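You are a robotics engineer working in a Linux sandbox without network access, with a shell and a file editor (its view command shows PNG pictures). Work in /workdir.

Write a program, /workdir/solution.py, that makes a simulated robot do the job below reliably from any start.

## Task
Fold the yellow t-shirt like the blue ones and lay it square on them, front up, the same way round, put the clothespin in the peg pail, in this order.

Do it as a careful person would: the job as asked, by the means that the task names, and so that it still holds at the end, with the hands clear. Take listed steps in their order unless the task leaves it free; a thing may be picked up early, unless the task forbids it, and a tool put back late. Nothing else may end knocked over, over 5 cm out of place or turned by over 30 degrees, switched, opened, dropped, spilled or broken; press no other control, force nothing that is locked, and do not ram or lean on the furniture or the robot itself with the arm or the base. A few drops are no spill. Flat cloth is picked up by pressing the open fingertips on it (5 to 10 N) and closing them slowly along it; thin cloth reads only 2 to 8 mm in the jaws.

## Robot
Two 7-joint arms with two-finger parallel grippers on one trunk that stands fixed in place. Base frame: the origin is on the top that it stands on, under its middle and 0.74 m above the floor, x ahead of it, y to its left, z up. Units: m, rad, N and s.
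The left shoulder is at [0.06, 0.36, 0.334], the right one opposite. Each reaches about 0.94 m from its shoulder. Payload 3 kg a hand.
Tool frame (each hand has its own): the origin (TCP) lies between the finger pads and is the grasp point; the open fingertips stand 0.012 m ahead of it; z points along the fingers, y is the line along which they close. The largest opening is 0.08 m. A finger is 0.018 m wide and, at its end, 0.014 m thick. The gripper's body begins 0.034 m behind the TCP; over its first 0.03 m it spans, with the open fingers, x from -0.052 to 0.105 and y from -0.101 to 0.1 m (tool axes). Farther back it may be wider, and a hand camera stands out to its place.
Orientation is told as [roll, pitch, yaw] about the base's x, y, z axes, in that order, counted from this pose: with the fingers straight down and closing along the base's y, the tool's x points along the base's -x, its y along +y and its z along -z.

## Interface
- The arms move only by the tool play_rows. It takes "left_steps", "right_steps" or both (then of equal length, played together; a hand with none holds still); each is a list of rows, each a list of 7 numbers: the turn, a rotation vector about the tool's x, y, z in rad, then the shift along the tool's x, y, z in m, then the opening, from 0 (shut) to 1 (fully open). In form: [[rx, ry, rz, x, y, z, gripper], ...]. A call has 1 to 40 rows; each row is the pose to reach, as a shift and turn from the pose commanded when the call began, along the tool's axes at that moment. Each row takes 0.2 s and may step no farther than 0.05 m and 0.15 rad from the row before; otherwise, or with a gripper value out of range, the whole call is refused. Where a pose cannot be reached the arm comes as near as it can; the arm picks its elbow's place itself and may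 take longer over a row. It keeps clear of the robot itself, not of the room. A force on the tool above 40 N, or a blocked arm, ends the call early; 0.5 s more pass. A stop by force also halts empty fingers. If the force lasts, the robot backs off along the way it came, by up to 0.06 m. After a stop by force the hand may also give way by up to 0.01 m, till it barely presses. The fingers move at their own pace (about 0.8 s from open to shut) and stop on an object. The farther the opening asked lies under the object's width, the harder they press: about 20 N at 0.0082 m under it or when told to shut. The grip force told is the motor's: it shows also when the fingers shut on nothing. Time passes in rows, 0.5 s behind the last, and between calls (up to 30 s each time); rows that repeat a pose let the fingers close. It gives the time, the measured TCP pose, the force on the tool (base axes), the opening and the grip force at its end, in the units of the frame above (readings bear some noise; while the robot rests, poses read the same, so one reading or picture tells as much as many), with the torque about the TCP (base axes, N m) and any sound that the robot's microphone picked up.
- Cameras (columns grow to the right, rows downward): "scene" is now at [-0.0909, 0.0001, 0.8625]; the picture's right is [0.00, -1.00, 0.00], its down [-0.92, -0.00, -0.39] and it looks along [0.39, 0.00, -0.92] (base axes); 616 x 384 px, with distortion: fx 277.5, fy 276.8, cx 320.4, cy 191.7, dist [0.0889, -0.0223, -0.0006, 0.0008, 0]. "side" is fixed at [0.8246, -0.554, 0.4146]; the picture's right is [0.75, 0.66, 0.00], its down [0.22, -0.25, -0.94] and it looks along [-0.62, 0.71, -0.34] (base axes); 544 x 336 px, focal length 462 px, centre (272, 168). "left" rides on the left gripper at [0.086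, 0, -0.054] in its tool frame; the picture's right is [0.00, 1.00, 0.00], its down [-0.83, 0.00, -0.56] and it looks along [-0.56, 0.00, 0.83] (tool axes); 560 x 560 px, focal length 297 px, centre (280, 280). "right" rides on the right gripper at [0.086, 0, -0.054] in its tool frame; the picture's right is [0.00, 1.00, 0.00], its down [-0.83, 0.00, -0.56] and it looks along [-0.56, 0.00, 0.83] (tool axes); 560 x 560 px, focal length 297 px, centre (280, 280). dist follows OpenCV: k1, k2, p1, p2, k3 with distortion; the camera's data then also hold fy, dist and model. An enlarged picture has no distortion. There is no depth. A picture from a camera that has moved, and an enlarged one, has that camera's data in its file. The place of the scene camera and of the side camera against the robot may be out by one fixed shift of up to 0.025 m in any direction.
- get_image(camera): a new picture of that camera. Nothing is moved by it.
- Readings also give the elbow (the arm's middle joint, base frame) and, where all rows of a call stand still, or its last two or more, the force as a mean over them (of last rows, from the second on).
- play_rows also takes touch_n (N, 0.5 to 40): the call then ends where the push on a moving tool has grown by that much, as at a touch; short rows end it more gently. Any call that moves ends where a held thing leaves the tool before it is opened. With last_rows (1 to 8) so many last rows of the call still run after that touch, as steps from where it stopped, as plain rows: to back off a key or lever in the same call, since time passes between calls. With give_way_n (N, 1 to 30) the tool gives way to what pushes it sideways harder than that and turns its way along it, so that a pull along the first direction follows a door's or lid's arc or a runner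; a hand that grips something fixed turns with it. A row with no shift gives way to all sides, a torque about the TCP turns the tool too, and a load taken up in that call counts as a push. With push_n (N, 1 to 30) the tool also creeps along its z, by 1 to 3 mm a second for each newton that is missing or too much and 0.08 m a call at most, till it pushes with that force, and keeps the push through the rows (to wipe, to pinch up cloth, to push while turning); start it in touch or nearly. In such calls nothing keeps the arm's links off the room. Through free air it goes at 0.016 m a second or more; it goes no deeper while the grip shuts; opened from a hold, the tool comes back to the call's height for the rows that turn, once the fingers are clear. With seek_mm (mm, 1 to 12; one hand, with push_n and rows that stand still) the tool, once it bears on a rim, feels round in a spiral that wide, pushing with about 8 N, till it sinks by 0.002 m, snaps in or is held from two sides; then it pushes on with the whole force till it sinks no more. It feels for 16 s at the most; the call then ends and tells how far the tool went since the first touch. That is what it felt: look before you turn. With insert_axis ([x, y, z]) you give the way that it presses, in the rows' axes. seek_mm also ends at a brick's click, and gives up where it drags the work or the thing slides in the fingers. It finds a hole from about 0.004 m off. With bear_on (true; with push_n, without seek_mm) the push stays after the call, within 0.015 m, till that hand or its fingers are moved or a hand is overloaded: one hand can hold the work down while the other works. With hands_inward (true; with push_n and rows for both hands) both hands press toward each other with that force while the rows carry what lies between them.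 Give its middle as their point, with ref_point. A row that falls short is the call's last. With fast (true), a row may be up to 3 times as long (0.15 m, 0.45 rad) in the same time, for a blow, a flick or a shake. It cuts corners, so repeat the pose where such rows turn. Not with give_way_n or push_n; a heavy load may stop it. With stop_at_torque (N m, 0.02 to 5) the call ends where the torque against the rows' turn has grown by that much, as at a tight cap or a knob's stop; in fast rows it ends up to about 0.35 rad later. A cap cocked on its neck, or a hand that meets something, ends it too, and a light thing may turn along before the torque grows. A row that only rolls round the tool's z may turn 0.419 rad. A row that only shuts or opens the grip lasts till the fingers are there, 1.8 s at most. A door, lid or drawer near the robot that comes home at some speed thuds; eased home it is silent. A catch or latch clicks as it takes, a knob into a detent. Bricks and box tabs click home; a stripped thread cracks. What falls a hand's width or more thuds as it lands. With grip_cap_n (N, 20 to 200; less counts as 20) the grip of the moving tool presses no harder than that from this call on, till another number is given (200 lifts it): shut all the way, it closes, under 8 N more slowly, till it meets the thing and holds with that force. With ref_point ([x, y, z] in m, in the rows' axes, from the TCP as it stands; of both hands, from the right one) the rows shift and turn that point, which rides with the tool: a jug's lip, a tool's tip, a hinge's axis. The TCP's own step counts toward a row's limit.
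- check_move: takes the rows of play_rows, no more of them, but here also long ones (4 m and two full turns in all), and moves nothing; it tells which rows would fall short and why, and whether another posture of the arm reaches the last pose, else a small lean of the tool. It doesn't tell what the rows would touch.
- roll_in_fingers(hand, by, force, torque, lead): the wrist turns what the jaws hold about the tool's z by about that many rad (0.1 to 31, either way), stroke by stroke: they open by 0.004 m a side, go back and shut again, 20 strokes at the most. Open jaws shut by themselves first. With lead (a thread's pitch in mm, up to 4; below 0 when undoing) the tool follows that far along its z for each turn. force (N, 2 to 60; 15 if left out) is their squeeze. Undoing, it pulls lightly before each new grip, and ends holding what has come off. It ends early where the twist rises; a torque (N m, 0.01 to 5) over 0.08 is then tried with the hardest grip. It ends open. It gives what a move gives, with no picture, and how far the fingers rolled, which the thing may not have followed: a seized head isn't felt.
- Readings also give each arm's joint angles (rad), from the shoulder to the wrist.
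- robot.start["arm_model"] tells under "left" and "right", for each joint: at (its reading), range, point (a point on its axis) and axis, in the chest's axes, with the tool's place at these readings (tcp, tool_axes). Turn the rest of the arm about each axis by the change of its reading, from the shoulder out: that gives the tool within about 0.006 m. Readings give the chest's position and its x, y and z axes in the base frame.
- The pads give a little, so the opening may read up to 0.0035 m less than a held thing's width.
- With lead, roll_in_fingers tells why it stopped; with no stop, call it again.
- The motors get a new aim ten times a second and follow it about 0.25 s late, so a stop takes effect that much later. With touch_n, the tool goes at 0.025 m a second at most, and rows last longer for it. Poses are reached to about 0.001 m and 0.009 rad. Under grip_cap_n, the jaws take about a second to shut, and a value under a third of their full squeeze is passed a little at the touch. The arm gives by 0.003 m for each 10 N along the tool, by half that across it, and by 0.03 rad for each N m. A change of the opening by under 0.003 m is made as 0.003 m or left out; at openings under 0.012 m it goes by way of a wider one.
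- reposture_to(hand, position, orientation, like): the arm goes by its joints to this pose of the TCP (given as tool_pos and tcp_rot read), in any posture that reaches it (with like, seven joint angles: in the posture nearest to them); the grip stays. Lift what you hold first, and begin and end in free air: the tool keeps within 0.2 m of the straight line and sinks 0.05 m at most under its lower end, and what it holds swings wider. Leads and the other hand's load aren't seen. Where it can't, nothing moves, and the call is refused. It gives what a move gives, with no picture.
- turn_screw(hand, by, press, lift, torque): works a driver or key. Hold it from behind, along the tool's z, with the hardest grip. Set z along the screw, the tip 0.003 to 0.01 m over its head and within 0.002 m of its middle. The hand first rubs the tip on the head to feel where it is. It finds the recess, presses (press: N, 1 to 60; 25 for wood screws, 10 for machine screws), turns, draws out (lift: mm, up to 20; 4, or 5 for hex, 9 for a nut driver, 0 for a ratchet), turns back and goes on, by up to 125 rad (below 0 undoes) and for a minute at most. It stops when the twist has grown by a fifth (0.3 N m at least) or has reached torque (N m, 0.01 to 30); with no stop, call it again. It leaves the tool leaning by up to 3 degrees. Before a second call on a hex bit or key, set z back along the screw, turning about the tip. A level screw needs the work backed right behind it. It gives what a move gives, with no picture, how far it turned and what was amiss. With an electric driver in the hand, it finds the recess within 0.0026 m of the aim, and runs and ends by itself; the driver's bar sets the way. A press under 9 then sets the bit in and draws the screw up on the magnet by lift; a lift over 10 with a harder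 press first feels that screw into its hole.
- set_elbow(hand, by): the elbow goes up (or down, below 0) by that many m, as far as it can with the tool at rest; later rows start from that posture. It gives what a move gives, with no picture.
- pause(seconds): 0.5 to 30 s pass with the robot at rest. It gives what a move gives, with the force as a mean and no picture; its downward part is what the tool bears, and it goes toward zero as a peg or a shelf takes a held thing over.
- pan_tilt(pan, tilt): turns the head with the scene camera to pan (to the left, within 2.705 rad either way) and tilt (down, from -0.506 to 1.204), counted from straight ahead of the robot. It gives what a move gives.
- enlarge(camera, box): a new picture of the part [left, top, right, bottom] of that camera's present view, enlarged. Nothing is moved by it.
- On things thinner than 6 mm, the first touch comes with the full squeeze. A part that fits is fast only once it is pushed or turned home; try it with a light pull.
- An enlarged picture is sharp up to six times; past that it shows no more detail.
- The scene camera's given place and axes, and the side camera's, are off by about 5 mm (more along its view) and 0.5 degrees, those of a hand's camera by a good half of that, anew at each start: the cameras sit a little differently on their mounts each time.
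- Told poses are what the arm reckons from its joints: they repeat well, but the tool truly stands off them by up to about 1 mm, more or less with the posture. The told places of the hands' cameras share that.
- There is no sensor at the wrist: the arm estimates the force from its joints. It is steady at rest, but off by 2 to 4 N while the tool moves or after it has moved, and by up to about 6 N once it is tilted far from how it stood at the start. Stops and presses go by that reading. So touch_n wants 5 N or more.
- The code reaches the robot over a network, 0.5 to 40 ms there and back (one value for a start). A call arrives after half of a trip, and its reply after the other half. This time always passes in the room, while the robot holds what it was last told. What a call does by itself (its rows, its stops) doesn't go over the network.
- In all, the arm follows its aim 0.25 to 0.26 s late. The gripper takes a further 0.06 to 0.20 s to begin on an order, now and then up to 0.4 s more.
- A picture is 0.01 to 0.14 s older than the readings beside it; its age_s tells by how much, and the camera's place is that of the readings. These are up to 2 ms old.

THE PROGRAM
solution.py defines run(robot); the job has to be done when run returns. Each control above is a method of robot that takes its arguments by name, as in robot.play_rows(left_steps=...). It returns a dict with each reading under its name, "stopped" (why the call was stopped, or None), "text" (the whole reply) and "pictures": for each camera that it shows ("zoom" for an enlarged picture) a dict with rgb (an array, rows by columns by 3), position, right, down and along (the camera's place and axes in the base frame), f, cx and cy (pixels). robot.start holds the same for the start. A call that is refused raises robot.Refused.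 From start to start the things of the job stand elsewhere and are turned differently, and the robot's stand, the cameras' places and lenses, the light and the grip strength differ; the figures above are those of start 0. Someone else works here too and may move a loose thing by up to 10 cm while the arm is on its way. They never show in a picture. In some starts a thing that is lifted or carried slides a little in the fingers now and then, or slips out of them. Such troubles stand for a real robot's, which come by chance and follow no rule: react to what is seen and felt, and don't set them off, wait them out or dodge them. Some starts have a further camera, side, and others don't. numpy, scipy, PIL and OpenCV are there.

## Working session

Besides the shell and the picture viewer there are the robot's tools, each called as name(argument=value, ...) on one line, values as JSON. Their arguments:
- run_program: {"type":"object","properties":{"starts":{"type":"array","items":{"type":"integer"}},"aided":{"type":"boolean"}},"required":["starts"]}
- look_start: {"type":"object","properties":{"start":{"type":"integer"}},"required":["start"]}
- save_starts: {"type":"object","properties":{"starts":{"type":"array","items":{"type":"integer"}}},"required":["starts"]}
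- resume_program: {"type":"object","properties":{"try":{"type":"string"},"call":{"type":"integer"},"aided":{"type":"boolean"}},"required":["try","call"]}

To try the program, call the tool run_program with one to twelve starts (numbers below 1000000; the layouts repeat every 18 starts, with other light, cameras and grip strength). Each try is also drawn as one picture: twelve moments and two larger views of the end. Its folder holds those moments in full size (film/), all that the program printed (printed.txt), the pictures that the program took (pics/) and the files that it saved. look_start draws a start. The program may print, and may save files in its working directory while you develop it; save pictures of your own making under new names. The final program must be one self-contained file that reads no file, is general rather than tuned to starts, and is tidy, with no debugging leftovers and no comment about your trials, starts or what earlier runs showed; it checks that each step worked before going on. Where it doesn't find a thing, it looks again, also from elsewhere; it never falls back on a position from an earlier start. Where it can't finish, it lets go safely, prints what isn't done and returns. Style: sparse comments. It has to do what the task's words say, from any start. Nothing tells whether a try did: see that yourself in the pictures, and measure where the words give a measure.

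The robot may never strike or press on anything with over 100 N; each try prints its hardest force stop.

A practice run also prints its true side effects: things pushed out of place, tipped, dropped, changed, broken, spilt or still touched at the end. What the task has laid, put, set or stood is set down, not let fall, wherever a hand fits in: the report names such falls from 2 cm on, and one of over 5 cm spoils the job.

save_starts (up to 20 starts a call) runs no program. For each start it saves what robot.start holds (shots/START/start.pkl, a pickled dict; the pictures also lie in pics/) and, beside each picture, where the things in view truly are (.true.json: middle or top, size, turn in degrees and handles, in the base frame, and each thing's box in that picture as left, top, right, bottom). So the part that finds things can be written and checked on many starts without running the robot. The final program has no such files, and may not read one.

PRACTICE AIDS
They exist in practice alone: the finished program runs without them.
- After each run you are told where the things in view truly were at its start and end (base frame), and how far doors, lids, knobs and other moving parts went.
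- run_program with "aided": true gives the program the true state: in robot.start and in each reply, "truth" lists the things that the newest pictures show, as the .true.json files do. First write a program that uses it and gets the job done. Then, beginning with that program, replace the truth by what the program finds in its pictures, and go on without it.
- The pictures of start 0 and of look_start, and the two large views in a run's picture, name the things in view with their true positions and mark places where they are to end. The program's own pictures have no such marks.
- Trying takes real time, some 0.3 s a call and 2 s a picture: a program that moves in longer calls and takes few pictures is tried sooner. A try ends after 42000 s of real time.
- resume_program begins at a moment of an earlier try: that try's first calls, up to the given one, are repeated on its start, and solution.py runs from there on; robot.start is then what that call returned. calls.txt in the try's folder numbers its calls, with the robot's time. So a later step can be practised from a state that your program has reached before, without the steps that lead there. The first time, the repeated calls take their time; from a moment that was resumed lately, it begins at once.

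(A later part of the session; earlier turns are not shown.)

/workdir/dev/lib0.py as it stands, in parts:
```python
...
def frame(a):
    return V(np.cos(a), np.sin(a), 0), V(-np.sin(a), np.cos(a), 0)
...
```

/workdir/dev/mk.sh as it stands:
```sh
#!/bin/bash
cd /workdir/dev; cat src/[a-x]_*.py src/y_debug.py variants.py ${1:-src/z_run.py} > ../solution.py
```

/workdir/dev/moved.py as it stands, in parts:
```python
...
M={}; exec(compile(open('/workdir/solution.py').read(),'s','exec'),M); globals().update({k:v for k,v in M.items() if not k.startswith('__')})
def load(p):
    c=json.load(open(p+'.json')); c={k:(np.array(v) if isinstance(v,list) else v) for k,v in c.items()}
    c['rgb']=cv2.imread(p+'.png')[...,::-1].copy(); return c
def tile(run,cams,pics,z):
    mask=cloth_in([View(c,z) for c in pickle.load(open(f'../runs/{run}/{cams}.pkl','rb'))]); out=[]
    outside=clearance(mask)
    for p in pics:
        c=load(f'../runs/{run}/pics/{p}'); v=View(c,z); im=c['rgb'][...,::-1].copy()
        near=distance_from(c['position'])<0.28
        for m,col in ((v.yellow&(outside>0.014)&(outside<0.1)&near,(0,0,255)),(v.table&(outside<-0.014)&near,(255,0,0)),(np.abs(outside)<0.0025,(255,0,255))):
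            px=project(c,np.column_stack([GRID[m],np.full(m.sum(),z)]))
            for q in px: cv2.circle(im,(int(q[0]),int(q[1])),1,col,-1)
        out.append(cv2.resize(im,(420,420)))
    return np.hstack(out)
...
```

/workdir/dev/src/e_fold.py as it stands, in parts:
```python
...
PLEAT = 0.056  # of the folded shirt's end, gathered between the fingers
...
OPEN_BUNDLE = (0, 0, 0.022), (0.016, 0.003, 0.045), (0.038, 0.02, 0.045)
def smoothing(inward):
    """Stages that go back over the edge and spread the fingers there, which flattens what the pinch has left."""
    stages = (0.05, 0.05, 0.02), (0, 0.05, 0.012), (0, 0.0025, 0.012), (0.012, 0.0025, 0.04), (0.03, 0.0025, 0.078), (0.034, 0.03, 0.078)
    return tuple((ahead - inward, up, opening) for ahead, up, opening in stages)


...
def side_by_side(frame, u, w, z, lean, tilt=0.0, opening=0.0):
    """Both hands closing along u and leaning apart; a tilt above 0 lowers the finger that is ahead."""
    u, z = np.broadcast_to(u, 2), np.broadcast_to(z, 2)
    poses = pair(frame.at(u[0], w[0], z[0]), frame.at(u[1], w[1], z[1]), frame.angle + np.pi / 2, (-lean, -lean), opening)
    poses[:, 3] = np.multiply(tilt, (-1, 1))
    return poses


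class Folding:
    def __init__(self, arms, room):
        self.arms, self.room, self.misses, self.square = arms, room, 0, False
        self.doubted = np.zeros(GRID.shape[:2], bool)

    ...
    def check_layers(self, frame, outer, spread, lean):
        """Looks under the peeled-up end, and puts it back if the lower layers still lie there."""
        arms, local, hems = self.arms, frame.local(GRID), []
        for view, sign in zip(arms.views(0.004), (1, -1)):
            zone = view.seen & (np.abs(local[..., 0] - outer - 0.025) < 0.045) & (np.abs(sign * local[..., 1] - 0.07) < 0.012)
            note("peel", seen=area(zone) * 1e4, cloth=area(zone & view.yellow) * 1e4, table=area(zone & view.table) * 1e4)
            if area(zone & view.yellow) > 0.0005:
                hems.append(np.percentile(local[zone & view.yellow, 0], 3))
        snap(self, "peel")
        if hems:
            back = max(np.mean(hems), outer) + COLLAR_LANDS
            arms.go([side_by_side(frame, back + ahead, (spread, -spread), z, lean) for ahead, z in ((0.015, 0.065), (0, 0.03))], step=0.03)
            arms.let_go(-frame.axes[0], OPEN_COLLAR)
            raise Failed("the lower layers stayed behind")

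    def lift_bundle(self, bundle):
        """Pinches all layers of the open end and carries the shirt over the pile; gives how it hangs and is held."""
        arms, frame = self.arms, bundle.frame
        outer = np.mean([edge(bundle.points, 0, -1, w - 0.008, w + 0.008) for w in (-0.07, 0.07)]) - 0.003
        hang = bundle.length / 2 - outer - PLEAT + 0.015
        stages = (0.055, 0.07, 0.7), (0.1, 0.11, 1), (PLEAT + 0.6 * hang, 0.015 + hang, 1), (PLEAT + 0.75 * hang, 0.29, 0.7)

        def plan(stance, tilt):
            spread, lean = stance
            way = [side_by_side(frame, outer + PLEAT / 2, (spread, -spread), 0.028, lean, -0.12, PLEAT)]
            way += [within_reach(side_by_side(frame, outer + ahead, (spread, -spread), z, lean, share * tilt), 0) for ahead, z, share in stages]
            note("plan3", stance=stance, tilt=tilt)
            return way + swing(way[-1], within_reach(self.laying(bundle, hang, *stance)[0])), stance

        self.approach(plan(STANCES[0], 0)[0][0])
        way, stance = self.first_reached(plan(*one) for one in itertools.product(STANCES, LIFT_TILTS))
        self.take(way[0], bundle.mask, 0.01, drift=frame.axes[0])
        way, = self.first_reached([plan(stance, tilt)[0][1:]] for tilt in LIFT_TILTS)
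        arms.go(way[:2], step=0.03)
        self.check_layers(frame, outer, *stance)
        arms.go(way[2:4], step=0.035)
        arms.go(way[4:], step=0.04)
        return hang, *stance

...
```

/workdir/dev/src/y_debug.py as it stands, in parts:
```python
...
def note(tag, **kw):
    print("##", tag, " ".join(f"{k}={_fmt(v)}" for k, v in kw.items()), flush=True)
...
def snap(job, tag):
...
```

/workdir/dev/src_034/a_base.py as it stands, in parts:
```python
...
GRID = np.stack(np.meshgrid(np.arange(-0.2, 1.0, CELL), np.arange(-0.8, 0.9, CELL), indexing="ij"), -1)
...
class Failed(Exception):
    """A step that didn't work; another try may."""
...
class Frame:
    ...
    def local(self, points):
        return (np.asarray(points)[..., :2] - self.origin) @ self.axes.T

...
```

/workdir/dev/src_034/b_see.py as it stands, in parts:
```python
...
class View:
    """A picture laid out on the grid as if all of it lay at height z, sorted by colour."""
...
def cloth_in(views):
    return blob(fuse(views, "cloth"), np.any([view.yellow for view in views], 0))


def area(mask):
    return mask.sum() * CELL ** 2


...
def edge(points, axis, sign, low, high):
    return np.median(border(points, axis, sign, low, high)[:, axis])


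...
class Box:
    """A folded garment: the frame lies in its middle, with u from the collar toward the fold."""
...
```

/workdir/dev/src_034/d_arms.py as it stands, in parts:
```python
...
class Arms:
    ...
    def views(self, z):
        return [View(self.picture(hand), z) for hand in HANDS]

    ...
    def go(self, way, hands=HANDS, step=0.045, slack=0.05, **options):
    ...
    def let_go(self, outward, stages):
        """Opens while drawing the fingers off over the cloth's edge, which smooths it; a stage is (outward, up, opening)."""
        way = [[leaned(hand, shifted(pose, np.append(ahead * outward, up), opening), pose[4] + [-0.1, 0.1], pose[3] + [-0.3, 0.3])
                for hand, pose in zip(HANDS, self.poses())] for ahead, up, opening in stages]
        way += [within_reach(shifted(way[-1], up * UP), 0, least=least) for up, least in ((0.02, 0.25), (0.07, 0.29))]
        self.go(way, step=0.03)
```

View /workdir/pics/sheet.png

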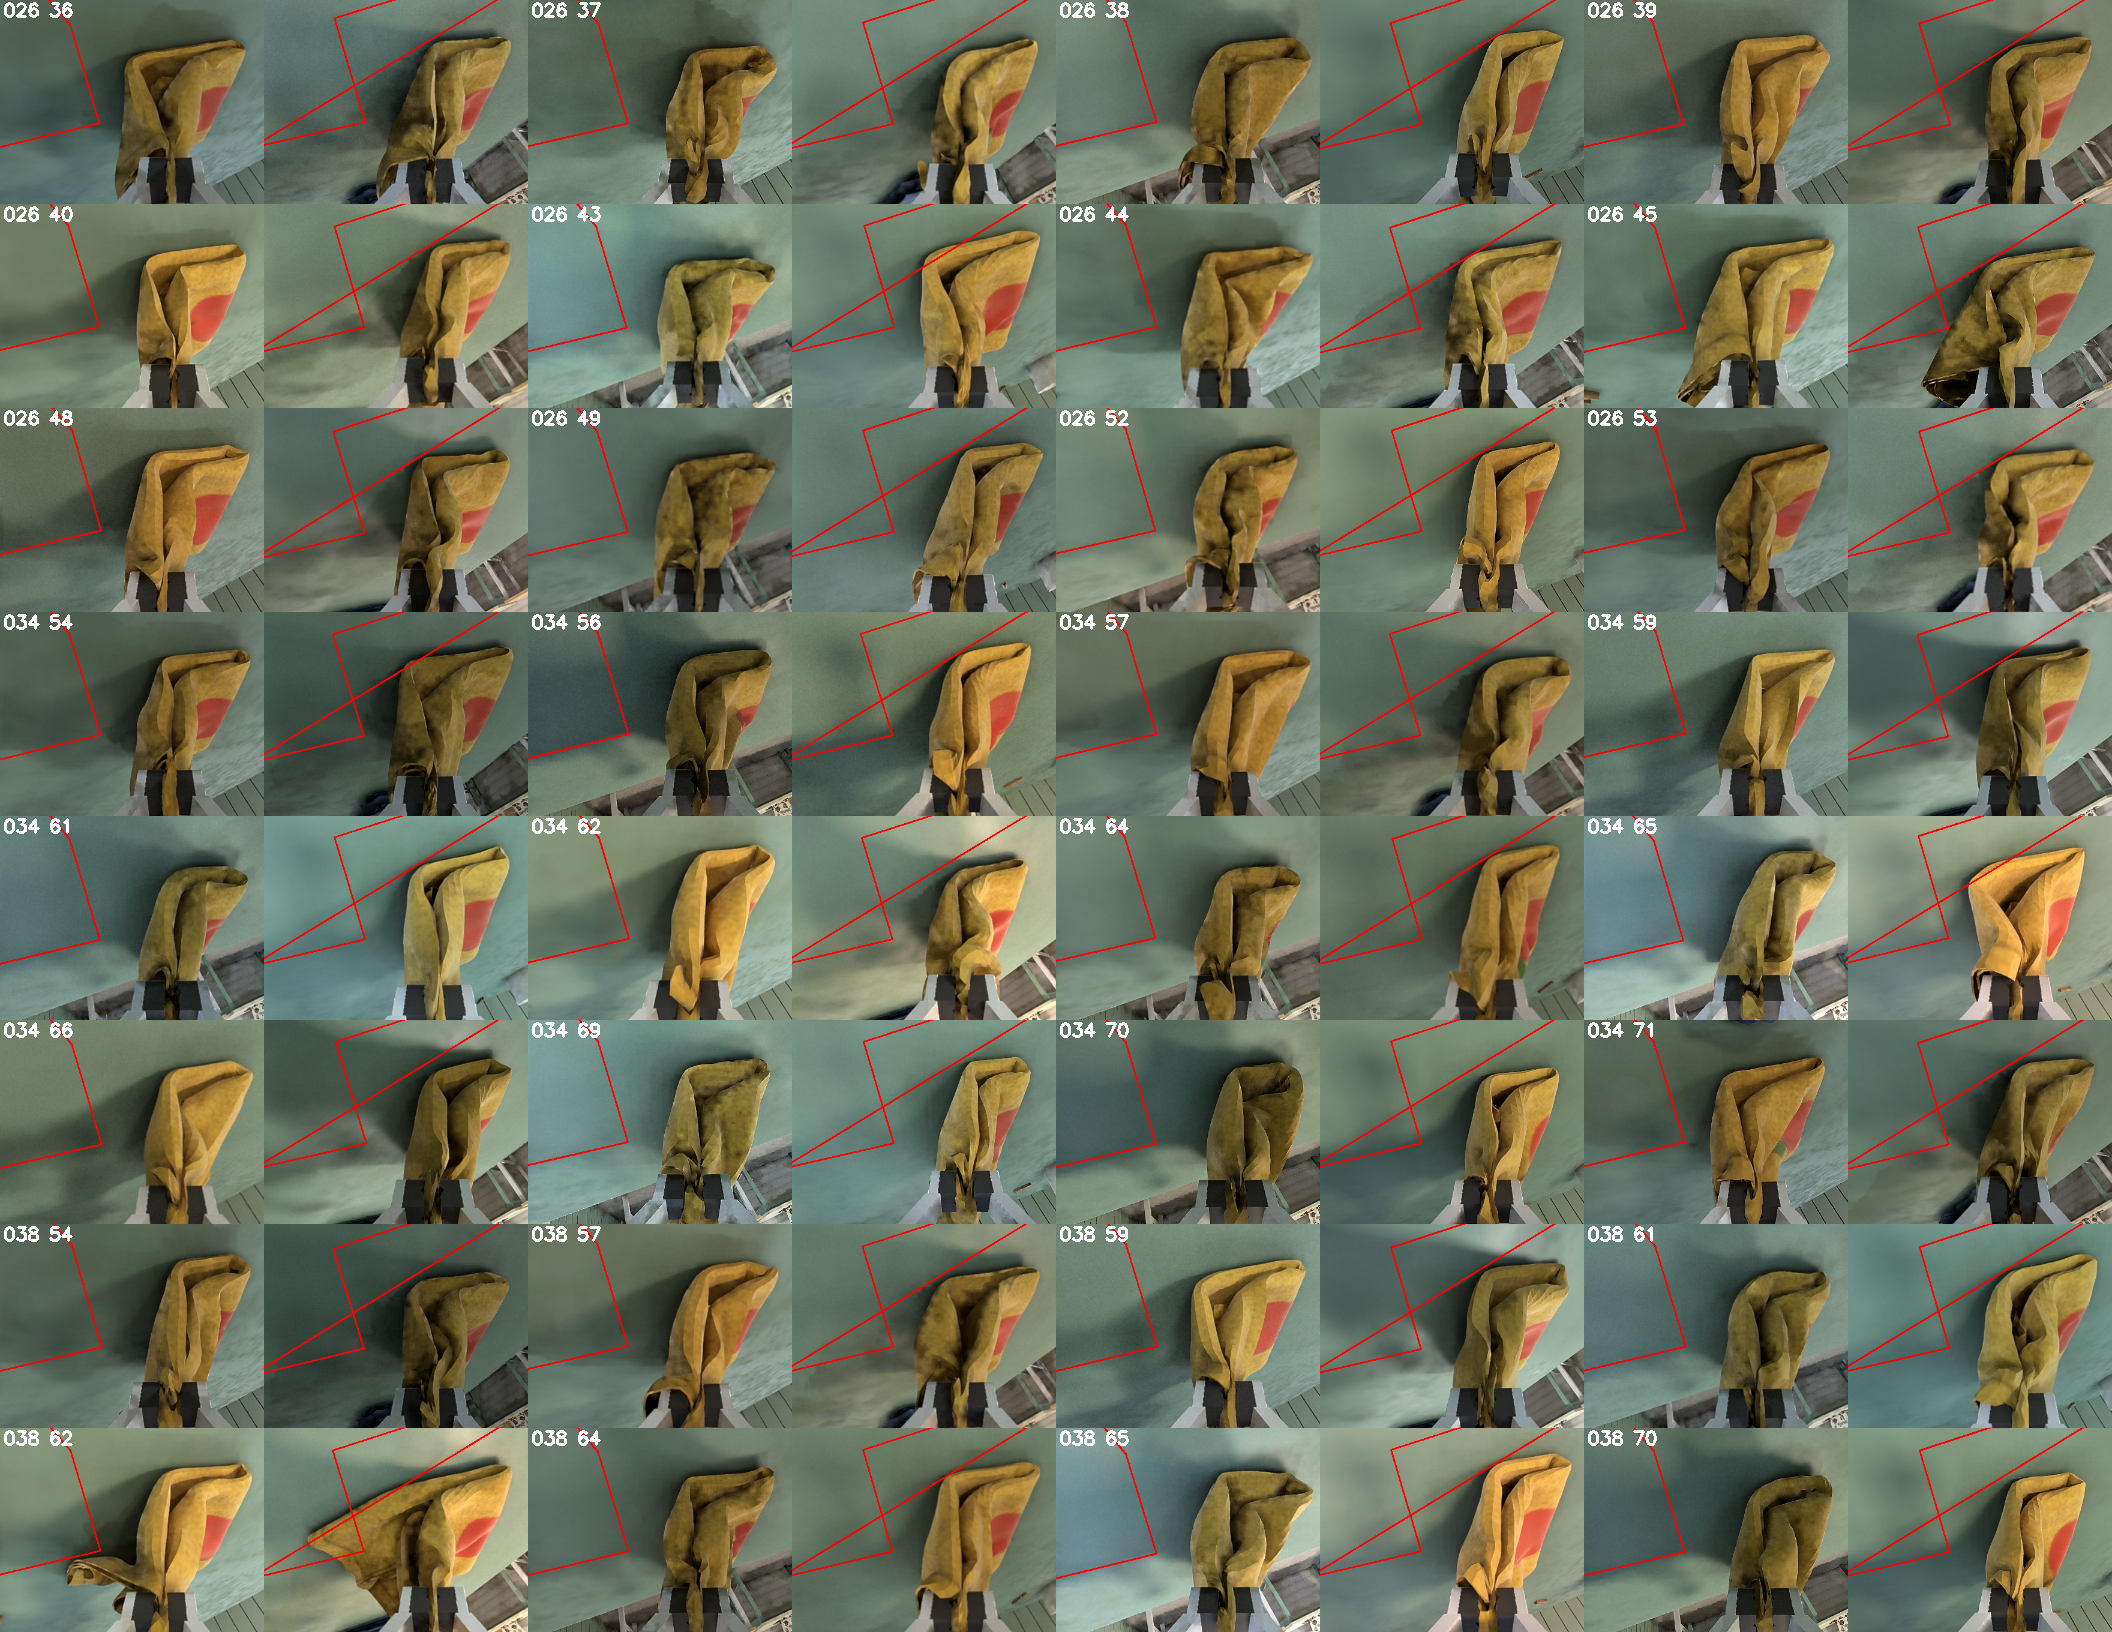

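```bash
cd /workdir/dev; python3 - <<'E'
s=open('src/e_fold.py').read()
def rep(a,b):
    global s
    assert s.count(a)==1,(s.count(a),a); s=s.replace(a,b)
a=s.index('        arms, local, hems ='); b=s.index('    def lift_bundle')
s=s[:a]+'''        arms, local, behind = self.arms, frame.local(GRID), 0.0
        for view, sign in zip(arms.views(0.004), (1, -1)):
            zone = (np.abs(local[..., 0] - outer - 0.02) < 0.05) & (np.abs(sign * local[..., 1] - 0.05) < 0.06)
            behind += area(zone & view.yellow)
        note("peel", cloth=behind * 1e4)
        snap(self, "peel")
        if behind > 0.0004:
            self.doubled += 1
            arms.go([side_by_side(frame, outer + PLEAT + ahead, (spread, -spread), z, lean) for ahead, z in ((0.015, 0.065), (0, 0.028))], step=0.03)
            snap(self, "put back")
            arms.let_go(-frame.axes[0], OPEN_BUNDLE + smoothing(0.03))
            raise Failed("the lower layers stayed behind")

'''+s[b:]
rep("self.misses, self.square = arms, room, 0, False","self.misses, self.doubled, self.square = arms, room, 0, 0, False")
open('src/e_fold.py','w').write(s)
E
sed -n 88,112p ../runs/038_start62/calls.txt | tr '\n' ';'; grep "## room" ../runs/038_start62/log.txt; python3 - <<'E'
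import os; os.chdir('/workdir/dev')
exec(open('moved.py').read().split('def tile')[0])
cs=pickle.load(open('../runs/038_start62/cams_08_bundle.pkl','rb')); M['note']=lambda *a,**k:None
b=Box(cloth_in([View(c,0.01) for c in cs]),np.radians(327.2)); print(b.frame.origin,b.frame.angle,[edge(b.points, 0, -1, w - 0.008, w + 0.008) for w in (0.07, -0.07)],b.length,b.width)
E
```

```text
88 125.8 s get_image;89 125.9 s get_image;90 126.0 s get_image;91 126.0 s get_image;92 128.1 s play_rows;93 131.4 s play_rows;94 131.4 s get_image;95 131.4 s get_image;96 131.5 s get_image;97 131.6 s get_image;98 131.7 s get_image;99 132.2 s check_move;100 135.2 s play_rows;101 135.3 s get_image;102 135.4 s get_image;103 137.3 s play_rows;104 137.3 s get_image;105 137.3 s get_image;106 137.4 s get_image;107 141.1 s play_rows;108 141.2 s get_image;109 141.2 s get_image;110 141.2 s get_image;111 141.3 s get_image;112 141.3 s check_move;## room table=[0.673, -0.0] angle=-0.023 pail=[0.236, 0.31] error=[0.008, 0.004, 0.0]
[0.331883   0.01820709] 5.71053022955226 [np.float64(-0.11187936342992014), np.float64(-0.10845273715984233)] 0.22048753756513612 0.17673990638201648
```

```bash
cd /workdir/dev; wc -l src/*.py; cat mk.sh; cat variants.py; cat src/a_base.py src/b_see.py
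```

```text
   59 src/a_base.py
  242 src/b_see.py
   63 src/c_plan.py
  227 src/d_arms.py
   93 src/d_room.py
  298 src/e_fold.py
  264 src/f_pin.py
   66 src/y_debug.py
   26 src/z_run.py
 1338 total
#!/bin/bash
cd /workdir/dev; cat src/[a-x]_*.py src/y_debug.py variants.py ${1:-src/z_run.py} > ../solution.py
VARIANTS = [dict(COLLAR_LANDS=0.05, PLEAT=0.056)]
"""Folds the yellow t-shirt, lays it on the blue pile, then puts the clothespin in the peg pail."""
import itertools
from contextlib import suppress

import cv2
import numpy as np
from scipy import ndimage
from scipy.spatial.transform import Rotation

HANDS = ("left", "right")
SHOULDER = {"left": np.array([0.06, 0.36, 0.334]), "right": np.array([0.06, -0.36, 0.334])}
UP = np.array([0.0, 0.0, 1.0])
JAWS = 0.08
TABLE_DEPTH = 0.755
PILE_TOP = 0.042
PAIL_TOP, PAIL_RADIUS = 0.085, 0.06
PIN_LENGTH = 0.072
ONE_LAYER, TWO_LAYERS, PIN_WIDTH = 0.0012, 0.0029, 0.005  # the least that the jaws read on them
HALF = 0.091  # from the shirt's middle to each side fold

CELL = 0.002
GRID = np.stack(np.meshgrid(np.arange(-0.2, 1.0, CELL), np.arange(-0.8, 0.9, CELL), indexing="ij"), -1)
# Each cell's distance from the feet of the arms and of the camera mast.
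FROM_ROBOT = np.min([np.linalg.norm(GRID - foot[:2], axis=-1) - radius
                     for foot, radius in ((SHOULDER["left"], 0.085), (SHOULDER["right"], 0.085), ((0, 0), 0.075))], 0)


class Failed(Exception):
    """A step that didn't work; another try may."""


def unit(angle):
    return np.array([np.cos(angle), np.sin(angle)])


def heading(vector):
    return np.arctan2(vector[1], vector[0])


def wrap(angle, middle=0.0):
    return (angle - middle + np.pi) % (2 * np.pi) - np.pi + middle


class Frame:
    """A place on the table: u runs along the angle, w to the left of it."""

    def __init__(self, origin, angle):
        self.origin, self.angle = np.array(origin[:2], float), angle
        self.axes = np.array([unit(angle), unit(angle + np.pi / 2)])

    def at(self, u, w, z=0.0):
        return np.append(self.origin + np.array([u, w]) @ self.axes, z)

    def local(self, points):
        return (np.asarray(points)[..., :2] - self.origin) @ self.axes.T

    def moved(self, u, w, turn=0.0):
        return Frame(self.at(u, w), self.angle + turn)


# Seeing

def project(camera, points):
    offset = points - np.asarray(camera["position"])
    depth = offset @ camera["along"]
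    x, y = (offset @ camera[axis] / np.maximum(depth, 1e-3) for axis in ("right", "down"))
    r2 = x * x + y * y
    valid = (depth > 0.02) & (r2 < 3)
    if camera.get("dist") is not None:
        k1, k2, p1, p2, k3 = camera["dist"]
        k = 1 + r2 * (k1 + r2 * (k2 + r2 * k3))
        x, y = x * k + 2 * p1 * x * y + p2 * (r2 + 2 * x * x), y * k + p1 * (r2 + 2 * y * y) + 2 * p2 * x * y
    pixels = np.stack([camera["cx"] + camera["f"] * x, camera["cy"] + camera.get("fy", camera["f"]) * y], -1)
    return np.where(valid[..., None], pixels - 0.5, -9.0).astype(np.float32)


class View:
    """A picture laid out on the grid as if all of it lay at height z, sorted by colour."""

    def __init__(self, camera, z):
        self.camera = camera
        pixels = project(camera, np.dstack([GRID, np.full(GRID.shape[:2], z)]))
        picture = cv2.GaussianBlur(camera["rgb"].astype(np.float32), (0, 0), 0.9)
        rows, columns = picture.shape[:2]
        self.past_fingers = pixels[..., 1] < 0.61 * rows
        self.seen = (pixels.min(-1) > 1) & (pixels[..., 0] < columns - 2) & (pixels[..., 1] < rows - 2)
        red, self.light, blue = cv2.split(np.log(cv2.remap(picture, pixels, None, cv2.INTER_LINEAR) + 3))
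        green, warm = self.light - (red + blue) / 2, red - blue
        # The table's own colour takes the colour cast out.
        plain = self.seen & (np.abs(green - 0.16) < 0.09) & (np.abs(warm) < 0.3)
        if plain.sum() > 500:
            green, warm = green - np.median(green[plain]) + 0.14, warm - np.median(warm[plain])
        self.yellow = self.seen & (warm > 0.75) & (green > 0.18) & (red > self.light)
        self.red = self.seen & (warm > 0.6) & (green < -0.12)
        self.cloth = self.seen & (warm > 0.5)
        self.blue = self.seen & (warm < -0.25) & (green > -0.06)
        self.table = self.seen & (np.abs(warm) < 0.25) & (green > 0.06) & (green < 0.4)
        self.wood = self.seen & (warm > 0.27) & (green > -0.1) & (green < 0.16)
        self.pale = self.seen & (np.abs(warm - 0.1) < 0.35) & (green < 0.085)


def blob(mask, weight=None):
    """The connected part of the mask that holds the most weight, with its holes filled."""
    labels, count = ndimage.label(ndimage.binary_opening(mask))
    if not count:
        return np.zeros_like(mask)
    totals = np.bincount(labels.ravel(), (mask if weight is None else weight).ravel())
    return ndimage.binary_fill_holes(labels == 1 + np.argmax(totals[1:]))


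def fuse(views, colour):
    """Where the views on average put a colour; cells that a view can't judge don't count."""
    votes, known = np.zeros((2, *GRID.shape[:2]), np.float32)
    for view in views:
        judged = getattr(view, colour) | view.blue | view.table
        votes += cv2.GaussianBlur(getattr(view, colour).astype(np.float32), (0, 0), 2.5)
        known += cv2.GaussianBlur(judged.astype(np.float32), (0, 0), 2.5)
    anywhere = np.any([getattr(view, colour) for view in views], 0)
    return anywhere & (votes > 0.5 * known)


def cloth_in(views):
    return blob(fuse(views, "cloth"), np.any([view.yellow for view in views], 0))


def area(mask):
    return mask.sum() * CELL ** 2


def inset(mask, distance):
    return ndimage.distance_transform_edt(mask) * CELL > distance


def clearance(mask):
    return (ndimage.distance_transform_edt(~mask) - ndimage.distance_transform_edt(mask)) * CELL


def distance_from(point):
    return np.linalg.norm(GRID - point[:2], axis=-1)


def stray_area(mask, views, colour):
    """How much the views show of the colour well outside the mask, and of the table well inside it."""
    outside, stray = clearance(mask), 0.0
    for view in views:
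        wrong = getattr(view, colour) & (outside > 0.014) & (outside < 0.1) | view.table & (outside < -0.014)
        stray += area(ndimage.binary_opening(wrong & view.past_fingers & (distance_from(view.camera["position"]) < 0.25)))
    note("moved?", stray=stray * 1e4)
    return stray


def border(points, axis, sign, low, high):
    """The outermost points to one side, one for each slice from low to high along the other axis."""
    found = []
    for start in np.arange(low, high, 2 * CELL):
        part = points[np.abs(points[:, 1 - axis] - start - CELL) < CELL]
        if len(part):
            found.append(part[np.argmax(sign * part[:, axis])])
    if len(found) < 2:
        raise Failed("the cloth's edge is not where it should be")
    return np.array(found)


def edge(points, axis, sign, low, high):
    return np.median(border(points, axis, sign, low, high)[:, axis])


def slope(line, axis):
    """A robust slope of a border along the given axis against the other one."""
    half = len(line) // 2
    step = line[half:2 * half] - line[:half]
    return np.median(step[:, axis] / step[:, 1 - axis])


class Shirt:
    """The flat shirt. Its frame lies at the back of the neck, with u toward the hem."""

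    def __init__(self, mask):
        points = GRID[mask]
        if area(mask) < 0.08:
            raise Failed("the yellow shirt is not in view")
        middle, sample = points.mean(0), points[::23]

        def symmetry(angle):
            frame = Frame(middle, angle)
            return lookup(mask, frame.origin + frame.local(sample) * [1, -1] @ frame.axes).mean()

        frame = Frame(middle, max(np.radians(np.arange(0, 180, 1.0)), key=symmetry))
        local = frame.local(points)
        if local[np.abs(local[:, 1]) > 0.85 * np.abs(local[:, 1]).max(), 0].mean() > 0:
            frame = frame.moved(0, 0, np.pi)
        for _ in range(2):
            local = frame.local(points)
            hem = edge(local, 0, 1, -0.1, 0.1)
            sides = [border(local, 1, sign, hem - 0.22, hem - 0.02) for sign in (1, -1)]
            turn = (slope(sides[0], 1) + slope(sides[1], 1) - 2 * slope(border(local, 0, 1, -0.13, 0.13), 0)) / 4
            left, right = (np.median(side[:, 1]) for side in sides)
            frame = frame.moved(edge(local, 0, -1, -0.02, 0.02), (left + right) / 2, turn)
        self.frame, self.points = frame, frame.local(points)
        self.length = edge(self.points, 0, 1, -0.1, 0.1)
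        self.half = (left - right) / 2
        self.span = np.abs(self.points[:, 1]).max()


def lookup(image, points):
    index = np.round((points[..., :2] - GRID[0, 0]) / CELL).astype(int)
    return image[np.clip(index[..., 0], 0, image.shape[0] - 1), np.clip(index[..., 1], 0, image.shape[1] - 1)]


class Box:
    """A folded garment: the frame lies in its middle, with u from the collar toward the fold."""

    def __init__(self, mask, angle):
        points = GRID[mask]
        frame = Frame(points.mean(0), angle)
        for _ in range(3):
            local = frame.local(points)
            sides = [border(local, 1, sign, -0.08, 0.08) for sign in (1, -1)]
            far = border(local, 0, 1, -0.065, 0.065)
            left, right = (np.median(side[:, 1]) for side in sides)
            near = np.percentile(border(local, 0, -1, -0.08, 0.08)[:, 0], 25)
            turn = (slope(sides[0], 1) + slope(sides[1], 1) - slope(far, 0)) / 3
            self.length, self.width = np.median(far[:, 0]) - near, left - right
            frame = frame.moved(near + self.length / 2, (left + right) / 2, turn)
        self.frame, self.mask, self.points = frame, mask, frame.local(points)
        self.corners = np.array([frame.at(u * self.length, w * self.width)[:2] for u in (-0.5, 0.5) for w in (-0.5, 0.5)])


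def find_pile(views):
    mask = fuse(views, "blue")
    mask = blob(mask, inset(mask, 0.04))
    if not 0.025 < area(mask) < 0.08:
        raise Failed("the blue pile is not in view")
    _, (a, b), degrees = cv2.minAreaRect(GRID[mask].astype(np.float32))
    box = Box(mask, np.radians(degrees if a > b else degrees + 90))
    # The collar's seams make its end the less even one.
    local, lines = box.frame.local(GRID), np.zeros(2)
    for view in views:
        relief = np.abs(ndimage.gaussian_laplace(view.light, 2.0))
        zones = [inset(view.blue, 0.014) & (np.abs(local[..., 1]) < 0.06) & (np.abs(local[..., 0] - end * 0.07) < 0.03)
                 for end in (-1, 1)]
        if min(zone.sum() for zone in zones) > 300:
            lines += [relief[zone].mean() for zone in zones]
    note("pile", lines=lines * 100)
    return Box(mask, box.frame.angle + (np.pi if lines[1] > lines[0] else 0))


def find_table(mask, about):
    """A frame on the table's front edge, which is the longest straight border ahead; u points away from the wall."""
    rim, bins = GRID[mask & ~inset(mask, 1.5 * CELL)], np.arange(0.25, 1.0, 0.006)
    angles = about + np.radians(np.arange(-45, 45, 0.5))
    counts = np.array([np.histogram(rim @ unit(angle), bins)[0] for angle in angles])
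    turn, index = np.unravel_index(np.argmax(counts), counts.shape)
    return Frame((bins[index] + 0.003) * unit(angles[turn]), angles[turn])


def disc_mean(mask, inner, outer):
    span = np.arange(-int(outer / CELL), int(outer / CELL) + 1) * CELL
    radius = np.hypot(*np.meshgrid(span, span))
    kernel = ((radius >= inner) & (radius <= outer)).astype(np.float32)
    return cv2.filter2D(mask.astype(np.float32), -1, kernel / kernel.sum())


def find_pail(cameras, allowed):
    """A pale ring of the rim's size with table around it, where no picture shows anything else."""
    score, elsewise = np.zeros((2, *GRID.shape[:2]), np.float32)
    for view in (View(camera, PAIL_TOP) for camera in cameras):
        known = (view.table | view.yellow | view.blue) & ~view.pale
        inside = disc_mean(view.pale, PAIL_RADIUS - 0.012, PAIL_RADIUS - 0.002) - 2 * disc_mean(known & view.table, 0, PAIL_RADIUS - 0.002)
        around = disc_mean(known, PAIL_RADIUS + 0.002, PAIL_RADIUS + 0.012)
        score += (inside > 0.4) * (around > 0.35) * np.maximum(inside + around - 1, 0) ** 2 / view.camera["position"][2]
        elsewise = np.maximum(elsewise, disc_mean(known, 0, 0.025))
    score *= allowed & (elsewise < 0.6) & (FROM_ROBOT > 0.04)
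    best = np.unravel_index(np.argmax(score), score.shape)
    note("pail", at=GRID[best], score=float(score[best]))
    return GRID[best] if score[best] > 0.15 else None


def pin_in_pail(camera, pail):
    return area(View(camera, 0.01).cloth & (distance_from(pail) < 0.045)) > 0.00015


def find_pins(camera, allowed):
    """Wooden things of the clothespin's size with table around them: how ill each fits, and a frame along it."""
    view = View(camera, 0.007)
    labels, count = ndimage.label(ndimage.binary_closing(view.wood | view.cloth, iterations=2))
    sizes, found = np.bincount(labels.ravel(), minlength=count + 1) * CELL ** 2, []
    for label in np.flatnonzero((sizes > 0.0004) & (sizes < 0.002)):
        mask = labels == label
        middle, sides, degrees = cv2.minAreaRect(GRID[mask].astype(np.float32))
        ring = ndimage.binary_dilation(mask, iterations=7) & ~ndimage.binary_dilation(mask, iterations=3)
        misfit = abs(max(sides) - PIN_LENGTH) / 0.016 + max(0.0, min(sides) - 0.016) / 0.014
        hemmed = 1 - view.table[ring].mean()
        note("pin?", at=np.array(middle), sides=np.array(sides), ring=1 - hemmed, allowed=allowed[mask].mean())
        if misfit < 1.2 and hemmed < 0.45 and allowed[mask].all():
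            found.append((misfit + 3 * hemmed, Frame(middle, np.radians(degrees if sides[0] > sides[1] else degrees + 90))))
    return found


def best_of(rated):
    return min(rated, key=lambda one: one[0], default=(np.inf, None))
```

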